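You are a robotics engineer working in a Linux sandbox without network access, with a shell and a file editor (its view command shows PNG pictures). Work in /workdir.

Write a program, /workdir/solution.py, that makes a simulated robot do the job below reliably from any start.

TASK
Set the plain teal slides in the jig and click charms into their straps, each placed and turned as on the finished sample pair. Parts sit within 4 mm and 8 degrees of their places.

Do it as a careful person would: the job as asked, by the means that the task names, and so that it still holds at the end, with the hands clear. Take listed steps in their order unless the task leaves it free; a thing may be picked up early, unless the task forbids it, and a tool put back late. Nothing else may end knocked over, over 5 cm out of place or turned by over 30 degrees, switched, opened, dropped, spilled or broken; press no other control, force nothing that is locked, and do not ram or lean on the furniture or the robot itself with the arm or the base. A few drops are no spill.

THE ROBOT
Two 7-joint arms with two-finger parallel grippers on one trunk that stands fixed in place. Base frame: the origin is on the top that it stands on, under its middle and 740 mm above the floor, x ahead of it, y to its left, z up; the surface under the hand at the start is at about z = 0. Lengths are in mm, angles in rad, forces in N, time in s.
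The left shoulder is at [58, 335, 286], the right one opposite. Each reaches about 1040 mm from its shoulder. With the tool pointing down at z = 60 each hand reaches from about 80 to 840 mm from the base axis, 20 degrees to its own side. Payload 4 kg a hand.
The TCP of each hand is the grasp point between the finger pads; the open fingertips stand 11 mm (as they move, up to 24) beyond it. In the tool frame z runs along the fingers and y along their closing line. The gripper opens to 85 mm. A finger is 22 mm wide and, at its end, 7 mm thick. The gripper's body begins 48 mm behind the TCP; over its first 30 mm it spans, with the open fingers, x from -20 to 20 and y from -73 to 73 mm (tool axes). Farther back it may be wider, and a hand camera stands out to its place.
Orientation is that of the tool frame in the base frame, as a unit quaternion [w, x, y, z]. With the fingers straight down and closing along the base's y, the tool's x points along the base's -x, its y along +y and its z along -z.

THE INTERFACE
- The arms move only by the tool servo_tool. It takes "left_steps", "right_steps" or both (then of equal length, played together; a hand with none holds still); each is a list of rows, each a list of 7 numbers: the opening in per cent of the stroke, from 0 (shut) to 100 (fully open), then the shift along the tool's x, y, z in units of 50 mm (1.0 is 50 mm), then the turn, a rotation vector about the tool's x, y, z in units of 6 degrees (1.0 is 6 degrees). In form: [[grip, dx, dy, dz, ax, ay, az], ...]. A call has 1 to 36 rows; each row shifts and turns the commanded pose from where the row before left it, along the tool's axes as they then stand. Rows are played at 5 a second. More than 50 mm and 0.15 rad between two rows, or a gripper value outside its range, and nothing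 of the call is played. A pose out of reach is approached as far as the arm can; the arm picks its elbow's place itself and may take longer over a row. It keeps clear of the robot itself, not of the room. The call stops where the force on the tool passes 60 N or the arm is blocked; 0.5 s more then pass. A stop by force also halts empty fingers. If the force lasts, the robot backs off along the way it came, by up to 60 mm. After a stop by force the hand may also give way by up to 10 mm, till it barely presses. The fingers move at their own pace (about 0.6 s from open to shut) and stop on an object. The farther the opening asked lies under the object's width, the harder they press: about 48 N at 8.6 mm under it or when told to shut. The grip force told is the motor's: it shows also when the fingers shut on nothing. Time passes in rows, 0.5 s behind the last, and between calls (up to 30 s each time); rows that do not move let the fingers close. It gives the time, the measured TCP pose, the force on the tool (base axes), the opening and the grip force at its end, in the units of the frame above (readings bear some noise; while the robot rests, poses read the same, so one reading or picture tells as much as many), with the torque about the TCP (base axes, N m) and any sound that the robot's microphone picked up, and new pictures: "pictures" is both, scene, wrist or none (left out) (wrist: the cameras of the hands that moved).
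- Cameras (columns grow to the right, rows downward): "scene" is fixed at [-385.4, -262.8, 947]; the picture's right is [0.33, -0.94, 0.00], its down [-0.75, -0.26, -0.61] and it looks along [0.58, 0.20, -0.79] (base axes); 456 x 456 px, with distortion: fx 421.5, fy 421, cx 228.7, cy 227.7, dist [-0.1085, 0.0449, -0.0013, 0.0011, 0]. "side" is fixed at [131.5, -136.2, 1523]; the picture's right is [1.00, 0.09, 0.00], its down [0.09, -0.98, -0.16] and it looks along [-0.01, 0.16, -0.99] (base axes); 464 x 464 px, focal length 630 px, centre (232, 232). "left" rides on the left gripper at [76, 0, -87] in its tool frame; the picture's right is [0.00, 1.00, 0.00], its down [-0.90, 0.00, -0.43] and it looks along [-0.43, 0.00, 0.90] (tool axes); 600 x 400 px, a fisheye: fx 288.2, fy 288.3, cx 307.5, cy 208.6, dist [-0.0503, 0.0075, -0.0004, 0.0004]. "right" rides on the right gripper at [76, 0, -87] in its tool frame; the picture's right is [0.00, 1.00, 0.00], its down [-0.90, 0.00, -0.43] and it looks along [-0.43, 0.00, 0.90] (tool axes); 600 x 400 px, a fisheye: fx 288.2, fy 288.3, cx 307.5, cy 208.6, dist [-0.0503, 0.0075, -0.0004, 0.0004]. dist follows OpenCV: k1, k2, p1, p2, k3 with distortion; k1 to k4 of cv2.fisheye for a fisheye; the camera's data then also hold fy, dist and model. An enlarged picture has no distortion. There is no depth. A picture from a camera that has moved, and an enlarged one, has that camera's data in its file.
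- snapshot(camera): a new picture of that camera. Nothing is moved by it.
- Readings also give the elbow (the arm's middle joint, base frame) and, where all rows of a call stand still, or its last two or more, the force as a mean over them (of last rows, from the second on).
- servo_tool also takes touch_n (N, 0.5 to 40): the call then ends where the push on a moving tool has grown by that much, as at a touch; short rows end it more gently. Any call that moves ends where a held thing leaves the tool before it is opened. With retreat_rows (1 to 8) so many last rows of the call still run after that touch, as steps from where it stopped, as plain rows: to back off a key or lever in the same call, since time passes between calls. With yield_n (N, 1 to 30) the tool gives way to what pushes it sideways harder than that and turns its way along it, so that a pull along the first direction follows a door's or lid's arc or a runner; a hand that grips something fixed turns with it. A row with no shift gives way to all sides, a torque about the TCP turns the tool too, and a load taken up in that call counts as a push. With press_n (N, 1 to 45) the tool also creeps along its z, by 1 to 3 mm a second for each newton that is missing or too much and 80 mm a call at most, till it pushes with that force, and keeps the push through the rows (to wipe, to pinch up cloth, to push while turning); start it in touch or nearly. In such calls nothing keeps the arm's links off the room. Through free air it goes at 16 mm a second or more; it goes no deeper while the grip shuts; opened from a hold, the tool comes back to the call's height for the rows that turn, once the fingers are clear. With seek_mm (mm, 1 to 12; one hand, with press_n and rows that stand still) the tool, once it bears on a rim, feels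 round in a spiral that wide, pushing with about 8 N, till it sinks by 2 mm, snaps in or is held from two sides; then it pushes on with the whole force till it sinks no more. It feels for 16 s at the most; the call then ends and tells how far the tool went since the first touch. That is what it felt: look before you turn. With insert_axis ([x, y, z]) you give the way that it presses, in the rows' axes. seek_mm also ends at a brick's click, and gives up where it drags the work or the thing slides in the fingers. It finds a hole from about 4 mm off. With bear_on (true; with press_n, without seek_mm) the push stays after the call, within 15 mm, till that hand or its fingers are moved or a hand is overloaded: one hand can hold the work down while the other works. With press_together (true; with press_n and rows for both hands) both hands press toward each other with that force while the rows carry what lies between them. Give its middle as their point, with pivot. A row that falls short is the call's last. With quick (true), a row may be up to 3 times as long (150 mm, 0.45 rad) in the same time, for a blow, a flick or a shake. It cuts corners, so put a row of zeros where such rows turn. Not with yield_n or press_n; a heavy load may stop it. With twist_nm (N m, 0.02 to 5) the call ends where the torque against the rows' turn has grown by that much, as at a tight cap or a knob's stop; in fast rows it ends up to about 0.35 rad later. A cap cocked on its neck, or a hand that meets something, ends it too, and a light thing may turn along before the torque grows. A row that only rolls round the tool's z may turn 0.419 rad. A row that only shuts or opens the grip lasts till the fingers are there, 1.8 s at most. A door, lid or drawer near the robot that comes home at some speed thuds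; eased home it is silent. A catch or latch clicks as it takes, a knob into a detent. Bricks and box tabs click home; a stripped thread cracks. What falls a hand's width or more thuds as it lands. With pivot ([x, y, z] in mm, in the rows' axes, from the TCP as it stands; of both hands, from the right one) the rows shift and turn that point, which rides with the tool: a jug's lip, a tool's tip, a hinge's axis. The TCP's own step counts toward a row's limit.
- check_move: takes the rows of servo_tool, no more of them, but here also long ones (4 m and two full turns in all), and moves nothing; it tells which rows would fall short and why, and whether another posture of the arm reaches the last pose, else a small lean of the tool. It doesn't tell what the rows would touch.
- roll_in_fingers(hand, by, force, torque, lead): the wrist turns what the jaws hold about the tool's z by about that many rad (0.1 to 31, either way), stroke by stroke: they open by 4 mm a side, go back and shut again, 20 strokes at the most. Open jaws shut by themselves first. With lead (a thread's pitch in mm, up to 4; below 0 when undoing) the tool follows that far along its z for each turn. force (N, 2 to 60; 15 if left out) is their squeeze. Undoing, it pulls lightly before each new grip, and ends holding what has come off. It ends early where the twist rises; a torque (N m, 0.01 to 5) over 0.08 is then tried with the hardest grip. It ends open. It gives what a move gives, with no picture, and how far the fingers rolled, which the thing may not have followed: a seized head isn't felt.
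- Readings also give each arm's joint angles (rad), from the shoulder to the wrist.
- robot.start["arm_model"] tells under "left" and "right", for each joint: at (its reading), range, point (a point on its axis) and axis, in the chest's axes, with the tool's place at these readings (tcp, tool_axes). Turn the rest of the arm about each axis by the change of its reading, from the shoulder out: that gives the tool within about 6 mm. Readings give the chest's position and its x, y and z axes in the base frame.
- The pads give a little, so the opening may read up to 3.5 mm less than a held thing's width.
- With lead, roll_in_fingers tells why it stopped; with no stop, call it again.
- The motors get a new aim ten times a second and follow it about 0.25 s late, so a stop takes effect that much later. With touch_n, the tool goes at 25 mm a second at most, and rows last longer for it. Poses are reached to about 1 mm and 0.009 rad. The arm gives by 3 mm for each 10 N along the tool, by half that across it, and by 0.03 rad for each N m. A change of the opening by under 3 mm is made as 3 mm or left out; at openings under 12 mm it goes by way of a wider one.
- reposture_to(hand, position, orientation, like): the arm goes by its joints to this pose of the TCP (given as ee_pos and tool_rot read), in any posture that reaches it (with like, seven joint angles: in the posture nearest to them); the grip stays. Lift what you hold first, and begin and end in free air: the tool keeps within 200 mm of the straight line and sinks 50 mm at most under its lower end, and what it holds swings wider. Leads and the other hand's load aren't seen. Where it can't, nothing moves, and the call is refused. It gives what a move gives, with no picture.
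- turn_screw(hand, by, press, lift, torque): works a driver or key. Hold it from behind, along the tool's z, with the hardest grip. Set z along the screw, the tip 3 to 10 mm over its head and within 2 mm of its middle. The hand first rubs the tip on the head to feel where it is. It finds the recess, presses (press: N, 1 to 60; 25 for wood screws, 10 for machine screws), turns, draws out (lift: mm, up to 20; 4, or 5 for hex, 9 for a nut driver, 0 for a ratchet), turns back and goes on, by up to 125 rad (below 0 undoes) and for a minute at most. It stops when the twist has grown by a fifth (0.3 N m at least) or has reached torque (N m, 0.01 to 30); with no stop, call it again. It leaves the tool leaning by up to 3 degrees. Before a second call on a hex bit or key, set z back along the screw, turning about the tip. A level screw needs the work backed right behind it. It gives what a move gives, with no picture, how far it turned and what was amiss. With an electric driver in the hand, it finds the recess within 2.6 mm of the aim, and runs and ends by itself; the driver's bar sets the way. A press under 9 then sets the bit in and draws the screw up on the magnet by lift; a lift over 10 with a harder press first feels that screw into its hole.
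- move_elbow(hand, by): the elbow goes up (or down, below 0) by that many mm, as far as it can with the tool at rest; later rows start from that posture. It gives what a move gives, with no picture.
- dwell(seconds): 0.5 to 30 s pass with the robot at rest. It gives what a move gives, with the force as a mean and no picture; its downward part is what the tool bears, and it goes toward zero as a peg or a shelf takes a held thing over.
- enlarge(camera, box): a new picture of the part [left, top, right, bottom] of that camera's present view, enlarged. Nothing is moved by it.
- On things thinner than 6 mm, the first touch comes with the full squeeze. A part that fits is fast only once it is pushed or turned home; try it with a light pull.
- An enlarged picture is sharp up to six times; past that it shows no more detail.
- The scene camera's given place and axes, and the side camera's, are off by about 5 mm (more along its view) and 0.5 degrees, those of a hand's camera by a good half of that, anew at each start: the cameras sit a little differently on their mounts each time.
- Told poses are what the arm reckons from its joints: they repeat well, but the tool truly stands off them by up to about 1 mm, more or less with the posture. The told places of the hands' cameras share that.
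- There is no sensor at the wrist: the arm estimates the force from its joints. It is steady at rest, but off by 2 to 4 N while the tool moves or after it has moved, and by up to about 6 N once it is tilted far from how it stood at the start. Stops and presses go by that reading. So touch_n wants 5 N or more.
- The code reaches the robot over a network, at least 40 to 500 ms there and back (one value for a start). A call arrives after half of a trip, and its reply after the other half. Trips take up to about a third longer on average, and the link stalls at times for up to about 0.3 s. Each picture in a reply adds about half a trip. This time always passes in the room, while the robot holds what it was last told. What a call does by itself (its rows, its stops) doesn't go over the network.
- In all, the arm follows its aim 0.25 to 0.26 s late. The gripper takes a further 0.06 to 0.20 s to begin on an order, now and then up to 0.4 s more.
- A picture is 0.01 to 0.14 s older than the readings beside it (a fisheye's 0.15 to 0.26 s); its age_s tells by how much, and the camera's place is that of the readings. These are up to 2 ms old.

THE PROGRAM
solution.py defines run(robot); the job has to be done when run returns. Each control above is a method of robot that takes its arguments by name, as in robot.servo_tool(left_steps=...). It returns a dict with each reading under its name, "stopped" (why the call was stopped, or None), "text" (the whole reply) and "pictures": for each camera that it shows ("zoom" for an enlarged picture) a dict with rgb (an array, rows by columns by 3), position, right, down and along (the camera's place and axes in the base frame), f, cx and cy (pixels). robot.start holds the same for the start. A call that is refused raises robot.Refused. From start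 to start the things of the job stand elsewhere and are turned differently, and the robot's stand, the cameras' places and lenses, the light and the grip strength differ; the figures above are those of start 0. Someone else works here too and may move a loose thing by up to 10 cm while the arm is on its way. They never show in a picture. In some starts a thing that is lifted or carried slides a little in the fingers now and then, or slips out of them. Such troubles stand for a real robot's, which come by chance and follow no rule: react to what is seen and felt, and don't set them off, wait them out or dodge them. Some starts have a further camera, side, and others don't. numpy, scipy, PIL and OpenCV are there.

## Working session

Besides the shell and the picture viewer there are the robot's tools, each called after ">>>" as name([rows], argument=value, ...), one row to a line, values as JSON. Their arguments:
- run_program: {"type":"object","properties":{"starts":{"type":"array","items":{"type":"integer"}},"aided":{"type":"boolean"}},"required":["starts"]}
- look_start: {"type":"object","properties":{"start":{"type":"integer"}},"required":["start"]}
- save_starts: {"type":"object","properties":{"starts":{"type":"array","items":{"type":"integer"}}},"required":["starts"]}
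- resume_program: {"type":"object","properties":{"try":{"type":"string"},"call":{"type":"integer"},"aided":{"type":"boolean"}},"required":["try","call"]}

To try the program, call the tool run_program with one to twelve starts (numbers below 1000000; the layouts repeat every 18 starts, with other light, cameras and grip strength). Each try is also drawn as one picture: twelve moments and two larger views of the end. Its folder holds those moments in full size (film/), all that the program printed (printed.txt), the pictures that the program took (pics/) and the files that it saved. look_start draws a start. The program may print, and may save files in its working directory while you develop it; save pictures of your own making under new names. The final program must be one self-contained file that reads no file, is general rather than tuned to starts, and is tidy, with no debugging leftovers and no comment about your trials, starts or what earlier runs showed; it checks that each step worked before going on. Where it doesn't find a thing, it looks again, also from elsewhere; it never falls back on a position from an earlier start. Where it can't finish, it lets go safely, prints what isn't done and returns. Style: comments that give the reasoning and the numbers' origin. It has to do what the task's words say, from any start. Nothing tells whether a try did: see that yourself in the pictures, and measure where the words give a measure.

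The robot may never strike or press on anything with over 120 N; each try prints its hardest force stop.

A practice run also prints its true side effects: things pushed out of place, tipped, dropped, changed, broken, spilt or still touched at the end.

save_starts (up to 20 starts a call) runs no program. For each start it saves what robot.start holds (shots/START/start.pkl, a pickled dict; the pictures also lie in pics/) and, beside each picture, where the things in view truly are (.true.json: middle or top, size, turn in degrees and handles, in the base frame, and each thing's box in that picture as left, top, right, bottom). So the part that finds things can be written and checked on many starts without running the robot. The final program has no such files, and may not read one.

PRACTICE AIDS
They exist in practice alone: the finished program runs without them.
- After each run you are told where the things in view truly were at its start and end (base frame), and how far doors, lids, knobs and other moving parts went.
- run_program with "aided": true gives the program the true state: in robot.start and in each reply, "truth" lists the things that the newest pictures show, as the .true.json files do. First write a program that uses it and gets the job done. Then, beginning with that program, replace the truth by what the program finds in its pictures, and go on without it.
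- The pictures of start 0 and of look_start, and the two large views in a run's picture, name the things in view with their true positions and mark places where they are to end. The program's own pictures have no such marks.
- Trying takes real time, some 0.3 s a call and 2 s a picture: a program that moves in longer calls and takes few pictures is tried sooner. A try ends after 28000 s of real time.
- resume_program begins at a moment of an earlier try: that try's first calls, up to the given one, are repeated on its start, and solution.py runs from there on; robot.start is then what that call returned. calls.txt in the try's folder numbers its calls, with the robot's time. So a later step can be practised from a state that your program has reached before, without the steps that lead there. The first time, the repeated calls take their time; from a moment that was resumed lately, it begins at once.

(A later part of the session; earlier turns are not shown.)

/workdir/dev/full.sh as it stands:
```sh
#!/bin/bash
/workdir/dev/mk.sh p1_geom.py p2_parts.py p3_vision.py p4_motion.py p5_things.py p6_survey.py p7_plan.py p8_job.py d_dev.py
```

```bash
cd /workdir && cat dev/p6_survey.py dev/p7_plan.py
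```

```text
# ---------------------------------------------------------------------------------------------
# Finding things.  Colour and size suggest a place; a close look then has to confirm it.
# ---------------------------------------------------------------------------------------------

FINE, COARSE = 2, 4     # mm a cell, on the maps for charms and for larger things


def colour(hue=(-60, 300), saturation=(0, 1), brightness=(0.3, 9)):
    """A test for a range of colours, as View.hsv gives them."""
    return lambda *hsv: np.all([(low <= c) & (c <= high) for c, (low, high)
                                in zip(hsv, (hue, saturation, brightness))], 0)


def white_in_shadow(hue, saturation, brightness):
    """A flower has just the table's colour, but there is shadow all round it."""
    inside, darkest = cv2.blur(brightness, (7, 7)), cv2.erode(brightness, np.ones((3, 3)))
    around = [np.roll(darkest, by, (0, 1)) for by in np.round(circle(12 / FINE, n=12)).astype(int)]
    return (np.sort(around, 0)[-2] < 0.92 * inside) & (inside > 0.6) & (cv2.blur(saturation, (7, 7)) < 0.25)


# How a thing looks from above: the colour, size and height of what stands out, the score that
# it usually gets, and how far that part is at least from any other thing.
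Cue = namedtuple("Cue", "name test size z usual room")
CUES = {cue.name: cue for cue in (
    Cue("jig", colour((25, 46), (0.22, 0.56)), (244, 240), Jig.TOP, 0.75, 40),
    Cue("rack", colour(saturation=(0, 0.3), brightness=(0.22, 0.6)), (256, 110), Rack.TOP, 0.9, 40),
    Cue("slide", colour((150, 200), (0.28, 1)), (216, 84), 30, 0.65, 25),
    Cue("sign", colour((-25, 15), (0.15, 1), (0.4, 9)), (124, 24), 68, 0.58, 40),
    Cue("heart", colour((-12, 9), (0.58, 1), (0.42, 9)), (16, 16), 10, 0.55, 3),
    Cue("flower", white_in_shadow, (10, 10), 12, 1.0, 3),
    Cue("star", colour((36, 60), (0.56, 1)), (16, 16), 10, 0.4, 3),
    Cue("fish", colour((10, 29), (0.58, 1)), (14, 14), 10, 0.7, 3))}


@lru_cache(maxsize=None)
def matches(view, cue):
    """Rows [x, y, z, yaw, score], the best first.

    The score is the share of the cue's colour inside its size, less the share round it.
    """
    cell = FINE if cue.name in SHAPES else COARSE
    xs, ys = np.arange(-200, 900, cell), np.arange(-900, 900, cell)
    places = at_height(grid(xs, ys), cue.z)
    mask = cue.test(*view.hsv(places.reshape(len(xs), -1, 3))).astype(np.float32)
    half = np.array(cue.size) / 2
    n = int((norm(half) + 12) / cell)
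    offsets = grid(*[np.arange(-n, n + 1) * cell] * 2)
    yaws, scores = rad(np.arange(0, 180, 6) if cell == COARSE else [0]), []
    for yaw in yaws:
        d = box_distance(offsets @ turn(EZ, yaw)[:2, :2], -half, half).reshape(2 * n + 1, -1)
        inside, around = d <= 0, (d > 3) & (d < 12)
        scores.append(cv2.filter2D(mask, -1, inside / inside.sum() - around / around.sum()).ravel())
    rows = np.column_stack([places, yaws[np.argmax(scores, 0)], np.max(scores, 0) / cue.usual])
    rows = rows[rows[:, 4] > 0.25]
    return rows[np.argsort(-rows[:, 4])[:3000]]


class Missing(Trouble):
    """A thing was looked for everywhere in vain."""


class Survey:
    """Looks for things with the hand cameras, and enters them in the room."""

    # Looks that together cover what the hands can reach; each shows 400 mm of the table.
    TILES = at_height(grid((110, 400, 690), np.arange(-600, 601, 300)), 0)

    def __init__(self, room, hands):
        self.room, self.hands = room, hands
        self.bases = []     # things that a charm may lie on; the jig comes first
        self.start_afresh()

    def start_afresh(self):
        """Once a thing has moved, the old pictures mislead."""
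        self.views, self.refuted, self.tiles = [], {}, {}
        matches.cache_clear()

    def make_way(self, hand):
        for other in self.hands:
            if other is not hand and not other.load:
                other.park()

    def look(self, point, radius, distance, count=1, others=()):
        """Pictures of a ball from as many directions, by the hand that has it easier."""
        def effort(hand):
            return abs(norm((point - hand.arm.shoulder)[:2]) - 400) + 120 * hand.parked

        for hand in sorted(self.hands, key=effort):
            with suppress(Trouble):
                self.make_way(hand)
                views = []
                for _ in range(count):
                    views.append(hand.inspect(point, radius, distance, [*others, *views]))
                return views
        raise Trouble("neither hand can look at a place")

    def scan(self, point, radius, distance, others=()):
        """A wide look that is kept for the search."""
        self.views += self.look(point, radius, distance, others=others)
        return self.views[-1]

    def unexplained(self, view, cue, rows):
        """The matches that no known thing accounts for, and their lines of sight from the top down."""
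        sight = (view.eye - rows[:, :3]) / (view.eye[2] - cue.z)
        rays = rows[:, None, :3] + sight[:, None] * (np.arange(100, 9, -5) - cue.z)[:, None]
        bases = self.bases if cue.name in SHAPES else self.bases[:1] if cue.name == "slide" else ()
        free = self.room.distance(rays, (*self.hands, *bases)).min(1) > cue.room if len(rows) else []
        return rows[free], rays[free]

    def suggest(self, cue, least, near, reach):
        """The best match in any view that is still open, as a point and a yaw; or None."""
        best, score = None, least
        for view in self.views:
            rows = matches(view, cue)
            rows = rows[(rows[:, 4] > score) & (norm(rows[:, :2] - near[:2]) < reach)]
            for point in self.refuted.setdefault(cue, []):
                rows = rows[norm(rows[:, :2] - point[:2]) > max(14, cue.size[0] / 2)]
            rows, rays = self.unexplained(view, cue, rows)
            if len(rows):
                point, (yaw, score) = rows[0, :3], rows[0, 3:]
                for base in self.bases if cue.name in SHAPES else ():   # it may lie on one of these
                    if (d := base.distance_to(rays[0])).min() < 1:
                        point = max(point, rays[0, np.argmax(d < 7)], key=lambda p: p[2])
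                best = point, yaw
        return best

    def find(self, name, confirm, near):
        """Looks about until confirm(point, yaw) accepts a suggestion, and returns what that gives.

        It takes the nearest tiles one by one, less choosy with each, and then the first of them
        again from other directions.
        """
        cue, order = CUES[name], np.argsort(norm(self.TILES - near))
        for step, tile in enumerate([*order[:9], *order[:4], None]):
            for _ in range(2 if step < 3 else 1):
                if spot := self.suggest(cue, max(0.35, 0.75 - 0.08 * step), near, 470 + 20 * step):
                    with suppress(Trouble):
                        return confirm(*spot)
                    self.refuted[cue].append(spot[0])
            if step == 8:
                self.refuted[cue] = []
            taken = self.tiles.setdefault(tile, [])
            if tile is not None and len(taken) <= step // 9:
                with suppress(Trouble):
                    taken.append(self.scan(self.TILES[tile], 200, 450, taken))
        raise Missing(f"no {name} is to be seen")

    def closer(self, name, point, others=()):
        """A close look at a large thing, and the best match in it."""
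        cue = CUES[name]
        radius = max(140, norm(np.array(cue.size)) / 2 + 25)
        view = self.scan(point, radius, 2.2 * radius, others)
        rows = matches(view, cue)
        rows, _ = self.unexplained(view, cue, rows[norm(rows[:, :2] - point[:2]) < cue.size[0] / 2])
        if not len(rows):
            raise Trouble(f"no {name} there")
        return view, rows[0]

    def fit_flat(self, name, edges, point):
        """The poses in which a large thing may stand there, on the table or on the jig."""
        view, match = self.closer(name, point)
        on_jig = name == "slide" and self.bases[0].distance_to(match[None, :3] * (1, 1, 0)) < 1
        return view, search_flat(edges, view, match[:3], Jig.TOP if on_jig else 0)

    def jig_at(self, point, _):
        """Other work has a jig too, but this one's rims are white."""
        jig = Jig(np.eye(4))
        view, ((jig.pose, share), *_) = self.fit_flat("jig", jig.edges, point)
        _, saturation, brightness = view.hsv(carry(jig.pose, np.array(jig.rims(-jig.RIM_WIDTH / 2))))
        if share < 0.6 or np.median(saturation) > 0.25 or np.median(brightness) < 0.55:
            raise Trouble("not the jig")
        self.bases.append(jig)
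        return self.room.add(jig)

    def rack_at(self, point, _):
        rack = Rack(np.eye(4))
        view, ((rack.pose, share), *_) = self.fit_flat("rack", rack.edges, point)
        if share < 0.5 or not view.shows(carry(rack.pose, rack.edges()[:, :3])).all():
            raise Trouble("not the rack")
        heads = carry(rack.pose, rack.HOLES + HEAD * EZ)[:, None] + at_height(circle(6), 0)
        _, saturation, brightness = view.hsv(heads)
        rack.taken = np.mean((saturation > 0.35) | (brightness > 0.75), 1) > 0.4
        self.bases.append(rack)
        return self.room.add(rack)

    def slide_at(self, point, _):
        """A slide is known by the word on its heel; a finished one has charms over its holes."""
        view, fits = self.fit_flat("slide", Slide(np.eye(4)).edges, point)
        for pose, _ in fits:
            if side := Slide(pose).read_foot(view):
                slide = Slide(pose, side)
                heads = carry(pose, HOLES + HEAD * EZ)[:, None] + at_height(circle(6), 0)
                slide.finished = np.mean(CUES["slide"].test(*view.hsv(heads))) < 0.4
                return self.room.add(slide)
        raise Trouble("not a slide")

    def sign_at(self, point, _):
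        """The red word has to be on white, and to show at the same place from two directions."""
        view, first = self.closer("sign", point)
        _, second = self.closer("sign", first[:3], [view])
        sign = Sign(flat_pose(*(first[:2] + second[:2]) / 2, 0, first[3]))
        _, saturation, _ = view.hsv(carry(sign.pose, at_height(along(rectangle(72, 20), 4)[0], first[2]))[None])
        note("sign", first, second, np.median(saturation))
        if norm(first[:2] - second[:2]) > 15 or np.median(saturation) > 0.2:
            raise Trouble("not the sign")
        return self.room.add(sign)

    def may_rest(self, shape, pose):
        """Whether a charm could be there: on something, and not in the table or in another charm."""
        skin, others = carry(pose, shape.skin), (*self.hands, *self.bases)
        return (skin[:, 2].min() > -2.5 and min(skin[:, 2].min(), self.room.distance(skin).min()) < 2.5
                and self.room.distance(carry(pose, MIDDLE[None]), others) > 2)

    def charm_at(self, shape, point):
        """Two close views give a charm's pose; colour puts its middle up to 12 mm off."""
        views, fits = self.look(point, 32, 225, 2), [(None, 0)]
        for centre in point + at_height([(0, 0), *circle(9, n=5)], 0):
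            fits += [fit for fit in search_charm(shape, views, centre) if self.may_rest(shape, fit[0])]
            pose, share = max(fits, key=lambda fit: fit[1])
            if share > 0.75:
                break
        note("charm", shape.name, point, round(share, 2), *(() if pose is None else (pos(pose), pose[:3, 2])))
        if share < 0.5:     # chance gives up to 0.4
            raise Trouble(f"no {shape.name} there")
        return self.room.add(Charm(shape, pose))

    def look_at_strap(self, slide):
        return self.look(carry(slide.pose, HOLES).mean(0), 46, 200, 2)

    def read_sample(self, sample):
        """For each hole: the charm's shape, and its pose on the slide."""
        views, charms = self.look_at_strap(sample), []
        for point in carry(sample.pose, HOLES + MIDDLE + MAT * EZ):
            share, charm = max(((share, Charm(shape, pose)) for shape in SHAPES.values()
                                for pose, share in search_charm(shape, views, point, upright=True)),
                               key=lambda fit: fit[0])
            note("sample", charm, round(share, 2), pos(charm.pose), deg(yaw_of(charm.pose)).round(1))
            if share < 0.5:
                raise Trouble("a charm on the sample can't be made out")
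            charms.append(charm)
        # The row of its charms tells the slide's turn better than its outline does.
        places = np.array([pos(self.room.add(charm).pose) for charm in charms])
        (xx, xy), (yx, yy) = (HOLES - HOLES.mean(0)).T[:2] @ places[:, :2]
        yaw = np.arctan2(xy - yx, xx + yy)
        return [(charm.shape, flat_pose(*hole, yaw_of(charm.pose) - yaw)) for charm, hole in zip(charms, HOLES)]


# ---------------------------------------------------------------------------------------------
# Planning how to hold a charm
# ---------------------------------------------------------------------------------------------

SPARE = 7.0         # the fingers open this much wider than what they take
STANDOFF = 32.0     # from this far back the camera sees a charm between the fingertips
FLIPS = np.array([np.eye(4), flat_pose(0, 0, 0, np.pi)])    # the camera on either side

# A way to move a charm: the tool's pose in the charm's frame, and the charm's poses on the way.
Hold = namedtuple("Hold", "score hand pose width places")


@lru_cache(maxsize=None)
def finger_skin(width):
    """Balls of no size on the space that the fingers sweep when they close on that width."""
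    boxes = gripper_boxes(width)[:4] + np.array([[[0, 0, 0], [0, SPARE / 2, 0]],
                                                 [[0, -SPARE / 2, 0], [0, 0, 0]]] * 2)
    return at_height(np.vstack([box_skin(*box, 4.5) for box in boxes]), 0)


class Grip:
    """One way of taking a charm, with all the places that the pads may have on it.

    R is the tool's attitude in the charm's frame.  contacts are the lines that the pads touch,
    each that long.  margin tells for each pose how far it may be off: 2 mm of every line must be
    well inside the pad, whose tip is rounded over its last millimetre.
    """

    PLACES = grid(np.arange(-10.0, 11), np.arange(0.0, 13))     # across the pad, and from its tip

    def __init__(self, R, width, contacts, length, flaw=0.0):
        centre = contacts.mean((0, 1))
        across, depth = self.PLACES.T[:, :, None, None]
        x, _, z = np.moveaxis((contacts - centre) @ R, -1, 0)
        inside = np.minimum(PAD_HALF - np.abs(x + across), depth - z - 1)
        self.margin = np.clip(inside / 2.5, 0, 1).mean(-1).min(-1) * length - 2
        offsets = np.column_stack([self.PLACES[:, 0], 0 * self.margin, fingertip(width) - self.PLACES[:, 1]])
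        self.poses = pose_of(R, centre - offsets @ R.T)
        self.R, self.width, self.flaw = R, width, flaw


def rolled(closing, rolls):
    """Tool attitudes that close along a line in the head's plane; roll 0 faces the charm."""
    return turn(closing, rad(rolls)) @ np.column_stack([np.cross(closing, -EZ), closing, -EZ])


def head_grips(shape, most_roll=180):
    for angle, half in shape.grips.items():
        closing, across = turn(EZ, rad(angle)).T[:2]
        u, v = shape.rim @ closing[:2], shape.rim @ across[:2]
        touched = min((v[u > u.max() - 0.1], v[u < u.min() + 0.1]), key=np.ptp)
        centre = closing * (u.max() + u.min()) / 2 + across * (touched.max() + touched.min()) / 2
        contacts = np.array([np.linspace(0, HEAD * EZ, 12) + centre + s * half * across for s in (-1, 1)])
        for R in rolled(closing, np.arange(-most_roll, min(most_roll + 1, 180), 15)):
            yield Grip(R, np.ptp(u), contacts, HEAD, flaw=0.5 * (half == 0))


def peg_grips(pose):
    """Grips that leave the head free for the other hand; one closing line is level."""
    level = unit(np.cross(rot(pose)[2], EZ) + 1e-3 * EX)
    contacts = np.linspace(0, (2 - PEG) * EZ, 12)[None]
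    for closing in turn(EZ, rad(np.arange(0, 180, 15))) @ level:
        for R in rolled(closing, [90, 105, 120, 135, 150, -90, -105, -120, -135, -150]):
            grip = Grip(R, 2 * PEG_RADIUS, contacts, PEG - 1.5)
            pads = grid(*gripper_boxes(grip.width)[0].T)
            grip.margin = np.minimum(grip.margin, -carry(grip.poses, pads)[..., 2].max(1))
            yield grip


def end_grips():
    """Between the face and the peg's tip: for a charm that lies in a narrow gap."""
    contacts = at_height(circle(1.8, n=8), (HEAD + EMBLEM - PEG) / 2)[None]
    for R in turn(EZ, rad(np.arange(0, 360, 15))) @ turn(EX, np.pi / 2):
        yield Grip(R, HEAD + EMBLEM + PEG, contacts, 4.5, flaw=0.5)


class Planner:
    """Finds holds that leave room for the fingers and that an arm can reach."""

    LEAST = 0.5     # mm of margin: the tool comes to rest about this far off its aim
    AMPLE = 2.0     # more margin than this gains nothing

    def __init__(self, room, hands):
        self.room, self.hands = room, hands
        self.rng, self.whim = np.random.default_rng(0), 0.0    # after a failure, choices vary

    def margins(self, grip, place, margin, without):
        """The margins that are left when the charm is at that place."""
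        left = np.full(len(margin), -1.0)
        kept = np.flatnonzero(margin > self.LEAST)
        if (rot(place) @ grip.R)[2, 2] < -0.6:      # leaning farther, the hand meets the table
            skin = finger_skin(round(grip.width))
            for balls in (skin[skin[:, 2] == skin[:, 2].max()][::5], skin):     # few points first
                if len(kept):
                    free = self.room.clearance(carry_balls(place @ grip.poses[kept], balls), without)
                    kept, free = kept[free > self.LEAST], free[free > self.LEAST]
            if len(kept):
                left[kept] = np.minimum(margin[kept], free)
        return left

    def holds(self, charm, grips, *stops, hands=None):
        """Holds that suit one of the places at each stop, the best first."""
        without, found = (charm, *self.hands), []
        for grip in grips:
            ways = [(grip.margin, ())]
            for stop in stops:
                ways = [(self.margins(grip, place, margin, without), (*places, place))
                        for margin, places in ways for place in stop]
                ways = [way for way in ways if way[0].max() > self.LEAST]
            for (margin, places), flip in product(ways, FLIPS):
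                i = np.argmax(np.minimum(margin, self.AMPLE) + 0.1 * grip.margin
                              - 0.02 * np.abs(grip.PLACES[:, 0]))
                tools = np.array(places) @ grip.poses[i] @ flip
                way_in = np.concatenate([tools, tools @ shift(0, 0, -STANDOFF)])
                skin = gripper_skin(round(grip.width + SPARE))
                if self.room.clearance(carry_balls(way_in, skin), without).min() > 0:
                    lean = np.arccos(np.clip(-tools[:, 2, 2], -1, 1)).sum()
                    score = min(margin[i], self.AMPLE) - grip.flaw - 0.7 * lean
                    found.append((Hold(score, None, grip.poses[i] @ flip, grip.width, places), way_in))
        return self.reachable(found, hands or self.hands) if found else []

    def reachable(self, found, hands):
        holds, tools = [], np.array([way_in for _, way_in in found])
        for hand in hands:
            q, swung = hand.postures(tools.reshape(-1, 4, 4), without=self.hands)
            q, swung = q.reshape(len(found), -1, 7), swung.reshape(len(found), -1)
            cramped = np.maximum(0.4 - hand.arm.slack(q.reshape(-1, 7)), 0).reshape(swung.shape)
            cost = (swung.max(1) + 2 * cramped.max(1) + 0.02 * np.abs(q[:, 0] - hand.q).sum(1)
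                    + 0.03 * np.ptp(q, axis=1).sum(1) + self.whim * self.rng.random(len(found)))
            holds += [hold._replace(score=hold.score - c, hand=hand)
                      for (hold, _), c in zip(found, cost) if np.isfinite(c)]
        return sorted(holds, key=lambda hold: -hold.score)

    def meeting(self, charm, give, take):
        """A pose of the charm at which two hands can hold it at once, or None.

        The hands lean evenly from both sides, low over the table, so that a drop does no harm.
        """
        skins = [gripper_skin(round(hold.width + SPARE)) for hold in (give, take)]
        way_in = inv(give.pose) @ take.pose @ shift(0, 0, 1) @ pose_of(p=np.outer((0, 0.5, 1), -STANDOFF * EZ))
        points = carry(way_in, skins[1][:, :3]).reshape(-1, 3)
        if np.min(gripper_distance(points, give.width + SPARE) - 3 * np.tile(skins[1][:, 3], 3)) < 0.5:
            return None
        down = unit(give.pose[:3, 2] + take.pose[:3, 2])
        upright = turn(np.cross(down, -EZ) + 1e-6 * EX, np.arccos(-down[2]))
        spots = grid(np.arange(200, 560, 80), np.arange(-480, 481, 80), (60, 110))
        below = self.room.clearance(at_height(spots * (1, 1, 0) + 70 * EZ, 0)[:, None], (charm, *self.hands))
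        spots = spots[below > 45]
        poses = pose_of((turn(EZ, np.arange(12) * np.pi / 6) @ upright)[:, None], spots).reshape(-1, 4, 4)
        cost, links = pos(poses)[:, 2] / 100 + self.whim * self.rng.random(len(poses)), []
        for hold in (give, take):
            q, slack = hold.hand.arm.posture(poses @ hold.pose, 0)
            cost += np.where(slack > 0.15, 2 * np.maximum(0.6 - slack, 0), np.inf)
            links.append(hold.hand.arm.links(q))
        a, b = links[0][:, :, None], links[1][:, None]
        cost[(norm(a[..., :3] - b[..., :3]) - a[..., 3] - b[..., 3]).min((1, 2)) < 60] = np.inf
        for i in np.argsort(cost)[:min(40, np.isfinite(cost).sum())]:
            if all(self.room.clearance(carry_balls(poses[i] @ hold.pose, skin), (charm, *self.hands)) > 15
                   and self.room.clearance(arm[i], (charm, hold.hand.foot, *self.hands)) > 15
                   for hold, skin, arm in zip((give, take), skins, links)):
                return poses[i]
        return None

    def handover(self, charm, goals):
        """One hand's hold on the peg, the other's on the head, and where they meet; or None."""
        gives = self.holds(charm, peg_grips(charm.pose), [charm.pose])
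        takes = self.holds(charm, head_grips(charm.shape, 0), goals) if gives else []
        pairs = [(give, take) for give in gives for take in takes if give.hand is not take.hand]
        for give, take in sorted(pairs, key=lambda pair: -pair[0].score - pair[1].score)[:60]:
            meeting = self.meeting(charm, give, take)
            if meeting is not None:
                return give, take, meeting
        return None
```

```bash
cd /workdir && cat dev/p8_job.py dev/d_dev.py
```

```text
# ---------------------------------------------------------------------------------------------
# The job
# ---------------------------------------------------------------------------------------------

class Socket:
    """A hole in a plain slide, with the charm that the sample has there."""

    def __init__(self, job, side, shape, place):
        self.job, self.side, self.shape, self.clicked = job, side, shape, None
        self.places = place @ flat_pose(0, 0, 0, np.arange(shape.symmetry) * 2 * np.pi / shape.symmetry)
        self.name = f"the {shape.name} charm on the {Slide.FEET[side].lower()} slide"

    @property
    def slide(self):
        return self.job.slides[self.side]

    @property
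    def goals(self):
        return self.slide.pose @ self.places

    def offset(self, charm):
        """How far a charm is from its place here, in mm and in degrees."""
        off = inv(self.goals) @ charm.pose
        return norm(pos(off[0])), deg(norm(rotvec(rot(off))).min())


class Job:
    ATTEMPTS = 6
    PROUD = 1.2     # a peg drops into the strap until the head is this far above it

    def __init__(self, robot):
        self.link, self.room = Link(robot), Room()
        self.hands = [Hand(self.link, self.room, name) for name in ("left", "right")]
        self.survey, self.planner = Survey(self.room, self.hands), Planner(self.room, self.hands)
        self.jig = self.rack = None
        self.slides, self.samples, self.seated = {}, {}, set()      # by side
        self.charms, self.sockets = [], []
        self.subject = None     # the thing that is being handled
        self.last_seen = None   # where a thing was that has to be looked for again

    # ---- knowing where things are

    def look_round(self):
        survey = self.survey
        for hand in self.hands:
            hand.park()
        for hand in self.hands:
            hand.calibrate()
        ahead = np.array([330.0, 0, 0])
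        survey.scan(ahead, 400, 480)
        self.jig = survey.find("jig", survey.jig_at, ahead)
        middle = pos(self.jig.pose)
        while len(self.slides) + len(self.samples) < 4:
            self.find_slide(middle)
        with suppress(Trouble):     # the job can be done without these two
            self.rack = survey.find("rack", survey.rack_at, middle)
        with suppress(Trouble):
            survey.find("sign", survey.sign_at, pos(self.samples[-1].pose))
        for side, sample in self.samples.items():
            self.sockets += [Socket(self, side, *item) for item in survey.read_sample(sample)]
            self.room.add(Solid(sample.pose, (-120, -64, 0), (120, 64, MAT)))
        # Wide shapes go in first, while the fingers have room on the strap.
        self.sockets.sort(key=lambda socket: list(SHAPES).index(socket.shape.name))
        for shape in SHAPES.values():
            with suppress(Trouble):
                self.find_charms(shape, middle)
        if self.rack:
            for hole in carry(self.rack.pose, Rack.HOLES[self.rack.taken]):
                if self.room.distance(hole[None] + MIDDLE, (self.rack,)) > 0:
                    self.room.add(Rod(hole, hole + (HEAD + 1) * EZ, 15))    # a charm for other work

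    def find_slide(self, near):
        slide = self.survey.find("slide", self.survey.slide_at, near)
        (self.samples if slide.finished else self.slides)[slide.side] = slide
        note("slide", slide.side, slide.finished, pos(slide.pose), deg(yaw_of(slide.pose)))

    def find_charms(self, shape, near):
        """Finds as many of a shape as the sample asks for."""
        while sum(c.shape is shape for c in self.charms) < sum(s.shape is shape for s in self.sockets):
            self.charms.append(self.survey.find(shape.name, lambda point, _: self.survey.charm_at(shape, point), near))

    def forget(self, thing):
        """A thing that slipped, toppled or was moved has to be found anew."""
        self.last_seen, self.subject = pos(thing.pose) * (1, 1, 0), None
        self.room.solids.remove(thing)
        if thing in self.charms:
            self.charms.remove(thing)
        else:
            del self.slides[thing.side]

    def look_again(self):
        """Looks round where the lost thing was, farther than the 100 mm that it may have been moved."""
        near = pos(self.jig.pose) if self.last_seen is None else self.last_seen
        self.survey.start_afresh()
        with suppress(Trouble):
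            self.survey.scan(near, 170, 380)
        return near

    def refit(self, hand, thing, centre, radius, doubt, reaches=(3, 2, 1.2, 0.7, 0.6)):
        """Corrects a thing's pose by a picture from where the hand is; False if it isn't there."""
        view = hand.look(centre, radius)

        def edges(_, pose):
            e = thing.edges(view, pose)
            points = carry(pose, e[:, :3])
            sight = points[:, None] + unit(view.eye - points)[:, None] * np.arange(1.5, 80, 2.5)[:, None]
            return e[view.shows(points) & (self.room.distance(sight, (thing,), 5.0).min(1) > 0.4)]

        if len(edges(view, thing.pose)) < 20:     # hidden: what was known has to do
            note("refit", thing, "hidden")
            return True
        pose, share = fit_pose(edges, [view], thing.pose, reaches, doubt)
        # One picture tells distance poorly, to about 1.5 mm: trust only what goes beyond that.
        ray = unit(centre - view.eye)
        pose = moved(pose, -ray * np.clip(0.7 * ray @ (pos(pose) - pos(thing.pose)), -1.5, 1.5))
        note("refit", thing, pos(pose) - pos(thing.pose), deg(rotvec(rot(pose) @ rot(thing.pose).T)), round(share, 2), len(edges(view, pose)))
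        keep(view, edges(view, pose), pose)
        if share < 0.35:
            return False
        thing.pose = pose
        if hand.load is thing:
            hand.grasp = inv(hand.pose) @ pose
        return True

    def confirm(self, hand, thing):
        """Makes sure that a charm or a slide is where it is thought to be, and how exactly."""
        if thing in self.charms:
            there = self.refit(hand, thing, carry(thing.pose, MIDDLE[None])[0], 24, (2, 0.3))
        else:
            there = self.refit(hand, thing, carry(thing.pose, HOLES).mean(0), 50, (4, 0.05), (6, 4, 2.5, 1.5, 1))
        if not there:
            raise Trouble(f"the {thing.name} is not where it was")

    # ---- handling

    def take(self, hold, thing, squeeze=0.0):
        hand, self.subject = hold.hand, thing
        note("take", thing, hand.name, round(hold.score, 2), "lean", deg(np.arccos(-(thing.pose @ hold.pose)[2, 2])).round(), "width", round(hold.width, 1))
        self.survey.make_way(hand)
        hand.set_opening(hold.width + SPARE)
        hand.travel(thing.pose @ hold.pose @ shift(0, 0, -STANDOFF))
        self.confirm(hand, thing)
        goal = thing.pose @ hold.pose
        hand.go_straight(goal @ shift(0, 0, -16))
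        if (short := hand.feel_to(goal)) > 2.5:
            raise Trouble(f"the fingers met something {short:.1f} mm short of the {thing.name}")
        hand.set_opening(squeeze)
        note("shut", short, hand.gap)
        if not squeeze and abs(hand.gap - hold.width) > 3.5:
            raise Trouble(f"the fingers shut to {hand.gap:.1f} mm on the {thing.name}")
        hand.load, hand.grasp, hand.width = thing, inv(hand.pose) @ thing.pose, hold.width

    def pick_up(self, hold, thing, squeeze=0.0):
        self.take(hold, thing, squeeze)
        hold.hand.go_straight(moved(hold.hand.pose, 28 * EZ), step=10)

    def release(self, hand):
        hand.let_go(hand.width + SPARE)
        hand.go_straight(hand.pose @ shift(0, 0, -STANDOFF), step=12)

    def seat(self, side):
        """Sets a slide in its pocket.  It is taken by the strap's two edges, which leaves the
        fingers clear of the rim and of the other slide."""
        while side not in self.slides:
            self.find_slide(self.look_again())
        slide, pocket = self.slides[side], self.jig.pocket(side)
        grips = pose_of(turn(EZ, rad([90, -90])) @ DOWN, (np.mean(STRAP_ENDS), 0, STRAP_TOP - 2))
        found = [(Hold(0, None, grip, STROKE - SPARE, None), np.array([slide.pose, pocket]) @ grip) for grip in grips]
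        holds = self.planner.reachable(found, self.hands)
        if not holds:
            raise Trouble(f"no hand reaches both the {slide.name} and its pocket")
        hand = holds[0].hand
        self.pick_up(holds[0], slide, squeeze=54)     # the foam gives: this presses with about 6 N
        hand.travel(moved(pocket, 28 * EZ) @ inv(hand.grasp))
        slide.squash = hand.gap / np.ptp(STRAP_ENDS)
        self.confirm(hand, slide)
        slide.squash = 1.0
        goal = pocket @ inv(hand.grasp)
        hand.go_straight(moved(goal, 9 * EZ), step=10)
        note("seat short", hand.feel_to(moved(goal, -3 * EZ)))
        self.release(hand)
        self.confirm(hand, slide)
        views = self.survey.look_at_strap(slide)
        slide.pose, share = fit_pose(lambda *_: slide.strap, views, slide.pose, (4, 2.5, 1.5, 1, 0.6), (5, 0.05))
        strap = carry(slide.pose, HOLES).mean(0)
        note("seated", strap - carry(pocket, HOLES).mean(0), deg(rotvec(rot(inv(pocket) @ slide.pose))), round(share, 2))
        slide.pose = flat_pose(*strap, yaw_of(slide.pose)) @ shift(*-HOLES.mean(0))
        self.subject = None
        # The pocket has 1.7 mm of play all round; on its rim the slide would stand 5 mm too high.
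        if share < 0.5 or norm(carry(slide.pose, slide.skin) - carry(pocket, slide.skin)).max() > 3.3:
            raise Trouble(f"the {slide.name} is not down in its pocket")
        self.seated.add(side)
        self.survey.bases.append(slide)

    def insert(self, hand, base, goal):
        """Stands the held charm in a hole of a strap or of the rack."""
        charm, place = hand.load, inv(base.pose) @ goal
        hand.travel(moved(goal, 32 * EZ) @ inv(hand.grasp))
        self.confirm(hand, charm)
        if not self.refit(hand, base, pos(goal), 52, (1.5, 0.005)):
            raise Trouble("the hole is not where it was")
        tool = base.pose @ place @ inv(hand.grasp)
        hand.go_straight(moved(tool, 12 * EZ), step=10)
        short = hand.feel_to(tool)
        note("insert short", short, hand.read("force"))
        if short > PEG - 3:
            raise Trouble(f"the {charm.name} missed its hole")
        self.release(hand)
        charm.pose = moved(base.pose @ place, EZ * self.PROUD * (base is not self.rack))
        self.confirm(hand, charm)
        self.subject = None

    def rack_places(self):
        """Upright poses in the rack's roomiest holes."""
        if not self.rack:
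            return []
        holes = carry(self.rack.pose, Rack.HOLES)
        room = self.room.distance(holes + 30 * EZ, (self.rack, *self.hands), 90.0)
        free = self.room.distance(holes + MIDDLE, (self.rack, *self.hands)) > 20
        best = [i for i in np.argsort(-room) if free[i]][:3]
        return list(pose_of(turn(EZ, np.arange(8) * np.pi / 4)[:, None], holes[best]).reshape(-1, 4, 4))

    def set_down(self, hand):
        """Lays what a hand holds on a free part of the table, in the reach of both arms."""
        thing = hand.load
        skin = carry(thing.pose, thing.skin) - pos(thing.pose)
        spots = grid(np.arange(140, 600, 30), np.arange(-600, 601, 30), [0.0])
        room = self.room.distance(spots, (thing, *self.hands), 200.0) - norm(skin[:, :2]).max()
        cost = norm(spots - pos(thing.pose)) / 400 + norm(spots - (330, 0, 0)) / 300 - np.minimum(room, 75) / 20
        for i in np.argsort(np.where(room > 20, cost, np.inf))[:12]:
            poses = pose_of(turn(EZ, np.arange(8) * np.pi / 4) @ rot(thing.pose), spots[i] - skin[:, 2].min() * EZ)
            tools = poses @ inv(hand.grasp)
            q, swung = hand.postures(moved(tools, 20 * EZ))
            cost_q = np.abs(q - hand.q).sum(1) + 3 * swung + np.where(hand.clearance(moved(tools, 20 * EZ)) > 12, 0, np.inf)
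            if np.isfinite(cost_q.min()):
                with suppress(Trouble):
                    hand.travel(moved(tools[np.argmin(cost_q)], 20 * EZ))
                    break
        hand.feel_to(moved(hand.pose, -EZ * (carry(thing.pose, thing.skin)[:, 2].min() + 1)))
        self.release(hand)
        self.forget(thing)

    def hand_over(self, charm, give, take, meeting):
        self.pick_up(give, charm)
        give.hand.travel(meeting @ inv(give.hand.grasp))
        self.take(take, charm)
        self.release(give.hand)
        give.hand.park()

    def bring(self, socket, charms):
        """Takes one of these charms to the socket, or else a step nearer to it."""
        planner, shape = self.planner, socket.shape
        targets = [(socket.slide, socket.goals), (self.rack, self.rack_places())]

        def best(options):
            return max(options, key=lambda option: option[0].score, default=None)

        for base, goals in targets:
            loose = [c for c in charms if base is not self.rack or not self.in_rack(c)]
            if option := best((hold, c) for c in loose for hold in planner.holds(c, head_grips(shape, 45), [c.pose], goals)[:1]):
                hold, charm = option
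                note("plan: direct to", base)
                self.pick_up(hold, charm)
                return self.insert(hold.hand, base, hold.places[1])
        for (base, goals), charm in product(targets, charms):
            if plan := planner.handover(charm, goals):
                note("plan: handover to", base)
                self.hand_over(charm, *plan)
                return self.insert(plan[1].hand, base, plan[1].places[0])
        if option := best((hold, c) for c in charms for hold in planner.holds(c, [*head_grips(shape), *end_grips()], [c.pose])[:1]):
            note("plan: relocate")
            self.pick_up(*option)
            return self.set_down(option[0].hand)
        raise Trouble(f"the fingers find no room round the {shape.name} charm")

    def in_rack(self, charm):
        return charm.pose[2, 2] > 0.95 and norm(carry(self.rack.pose, Rack.HOLES) - pos(charm.pose)).min() < 4

    def press(self, charm):
        """Pushes a charm home with shut fingertips, by steps, until it snaps."""
        face = carry(charm.pose, (HEAD + EMBLEM) * EZ[None])[0]
        tools = pose_of(turn(EZ, np.arange(12) * np.pi / 6) @ DOWN, face + fingertip(0) * EZ)
        found = [(Hold(0, None, tool, 0, None), tool[None]) for tool in tools]
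        hold = max(self.planner.reachable(found, self.hands), key=lambda hold: hold.score - hold.hand.error(hold.pose) / 50)
        hand, snaps, self.subject = hold.hand, self.link.snaps, charm
        self.survey.make_way(hand)
        hand.set_opening(0)
        hand.travel(moved(hold.pose, 12 * EZ))
        hand.feel_to(moved(hold.pose, -3 * EZ))
        for force in (20, 28, 36, 45):      # push fits take 5 to 45 N
            if self.link.snaps == snaps:
                hand.play(hand.aim[None], rest=5, press_n=force)
                note("press", force, (pos(hand.pose) - pos(hold.pose)).round(1), hand.read("force"), self.link.snaps - snaps)
        # The aim has crept on below the tool, so part of the way back only takes up the slack.
        hand.play(straight(hand.aim, moved(hand.aim, 50 * EZ), 10), rest=1)
        if self.link.snaps == snaps:
            raise Trouble(f"the {charm.name} did not click")
        charm.pose, self.subject = moved(charm.pose, -self.PROUD * EZ), None

    def fill(self, socket):
        for _ in range(6):
            free = [c for c in self.charms if c.shape is socket.shape and not any(c is s.clicked for s in self.sockets)]
            if self.last_seen is not None or not free:
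                near, self.last_seen = self.look_again(), None
                with suppress(Missing) if free else nullcontext():
                    self.find_charms(socket.shape, near)
                continue
            near = [c for c in free if socket.offset(c)[0] < 20]
            if near:
                distance, angle = socket.offset(near[0])
                note("offset", round(distance, 1), round(angle, 1))
                if distance < 3.5 and angle < 5:
                    self.press(near[0])
                    socket.clicked = near[0]
                    return
            self.bring(socket, near or free)
        raise Trouble(f"{socket.name} won't sit right")

    def recover(self):
        """After a mishap: nothing stays in the hands, and nothing is taken for known."""
        for hand in self.hands:
            with suppress(Trouble):
                if hand.load and hand.gap > 2:
                    self.set_down(hand)
            with suppress(Trouble):
                if not hand.parked and hand.clearance(hand.pose[None])[0] < 15:
                    hand.let_go(hand.gap + SPARE)
                    hand.go_straight(hand.pose @ shift(0, 0, -45))
            hand.load = None
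        if self.subject:
            self.forget(self.subject)

    def persist(self, step, *arguments):
        for attempt in range(self.ATTEMPTS):
            self.planner.whim = 0.6 * attempt
            try:
                return step(*arguments)
            except Trouble as trouble:
                print(f"Setback: {trouble}.")
                self.recover()
                if isinstance(trouble, Missing):
                    return

    def check(self, side):
        """Looks at a finished slide; returns what is wrong with it."""
        slide, faults = self.slides[side], []
        views = self.survey.look_at_strap(slide)
        for socket in self.sockets:
            if socket.side == side and socket.clicked:
                charm = socket.clicked
                charm.pose, share = fit_pose(charm.edges, views, charm.pose, (2.5, 1.5, 1, 0.6))
                distance, angle = socket.offset(charm)
                note("check", charm, round(distance, 1), round(angle, 1), round(share, 2))
                if share < 0.4 or distance > 4 or angle > 8:
                    faults.append(f"{socket.name} is not as on the sample")
        return faults

    def work(self):
        """Does what can be done, and returns what is left."""
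        self.look_round()
        for side in Slide.FEET:
            self.persist(self.seat, side)
        self.last_seen = None
        for socket in self.sockets:
            if socket.side in self.seated:
                note("=====", socket.name)
                self.persist(self.fill, socket)
        return ([f"the {foot.lower()} slide is not in the jig" for side, foot in Slide.FEET.items() if side not in self.seated]
                + [f"{socket.name} is not clicked in" for socket in self.sockets if not socket.clicked]
                + [fault for side in self.seated for fault in self.check(side)])


def run(robot):
    job = Job(robot)
    try:
        left = job.work()
    except Trouble as trouble:
        left = [f"the job was broken off, as {trouble}"]
    job.recover()
    for hand in job.hands:
        with suppress(Trouble):
            hand.park()
    print("Not done: " + "; ".join(left) + "." if left else "Both slides are finished.")


# ---- dev only
import pickle, time, traceback, os
np.set_printoptions(precision=1, suppress=True, linewidth=200)
LIMIT = 1000
DEV = dict(link=None, n=0, calls=0, t0=time.time(), views=[])
def note(*a):
    print('%4d %5.0f' % (DEV['calls'], DEV['link'].state['clock'] if DEV['link'] else 0), *[getattr(x, 'name', type(x).__name__) if isinstance(x, Solid) else x for x in [round(float(y), 2) if isinstance(y, float) else y for y in a]], flush=True)
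def keep(view, e, pose):
    DEV['views'].append(dict(call=DEV['calls'], rgb=cv2.imencode('.jpg', np.clip(view.rgb, 0, 255).astype(np.uint8), [1, 93])[1], f=view.f, c=view.centre, cam=view.pose, e=e, pose=pose))
_call = Link.call
def call(self, control, **k):
    DEV['link'] = self; DEV['calls'] += 1
    if self.state['clock'] > LIMIT: raise RuntimeError('dev time limit')
    r = _call(self, control, **k)
    h = [l for l in r['text'].split('\n') if 'heard' in l]
    if r.get('stopped') and 'as was asked' not in str(r['stopped']) or h: note('  >', control, r.get('stopped'), h)
    return r
Link.call = call
_look = Hand.look
def look(self, point, radius):
    v = _look(self, point, radius); keep(v, None, point); return v
Hand.look = look
_inspect = Hand.inspect
def inspect(self, point, radius, distance, others=()):
    try: v = _inspect(self, point, radius, distance, others)
    except Trouble as t: note('inspect failed', self.name, point, round(radius), t); raise
    if radius > 60: note('inspect', self.name, point, round(radius))
    return v
Hand.inspect = inspect
_search_flat = search_flat
def search_flat(edges, view, centre, z):
    f = _search_flat(edges, view, centre, z); note('flat', pos(f[0][0]), deg(yaw_of(f[0][0])).round(1), [round(float(s), 2) for _, s in f]); return f
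_run = run
def run(robot):
    try: _run(robot)
    except Exception: traceback.print_exc(); print(traceback.format_exc())
    finally:
        note('real', round(time.time() - DEV['t0']), 'cpu', round(time.process_time()))
        pickle.dump(DEV['views'], open('views.pkl', 'wb'))
```

```bash
cd /workdir && ./dev/full.sh && python -c "import solution"
```

```text
(no output)
```

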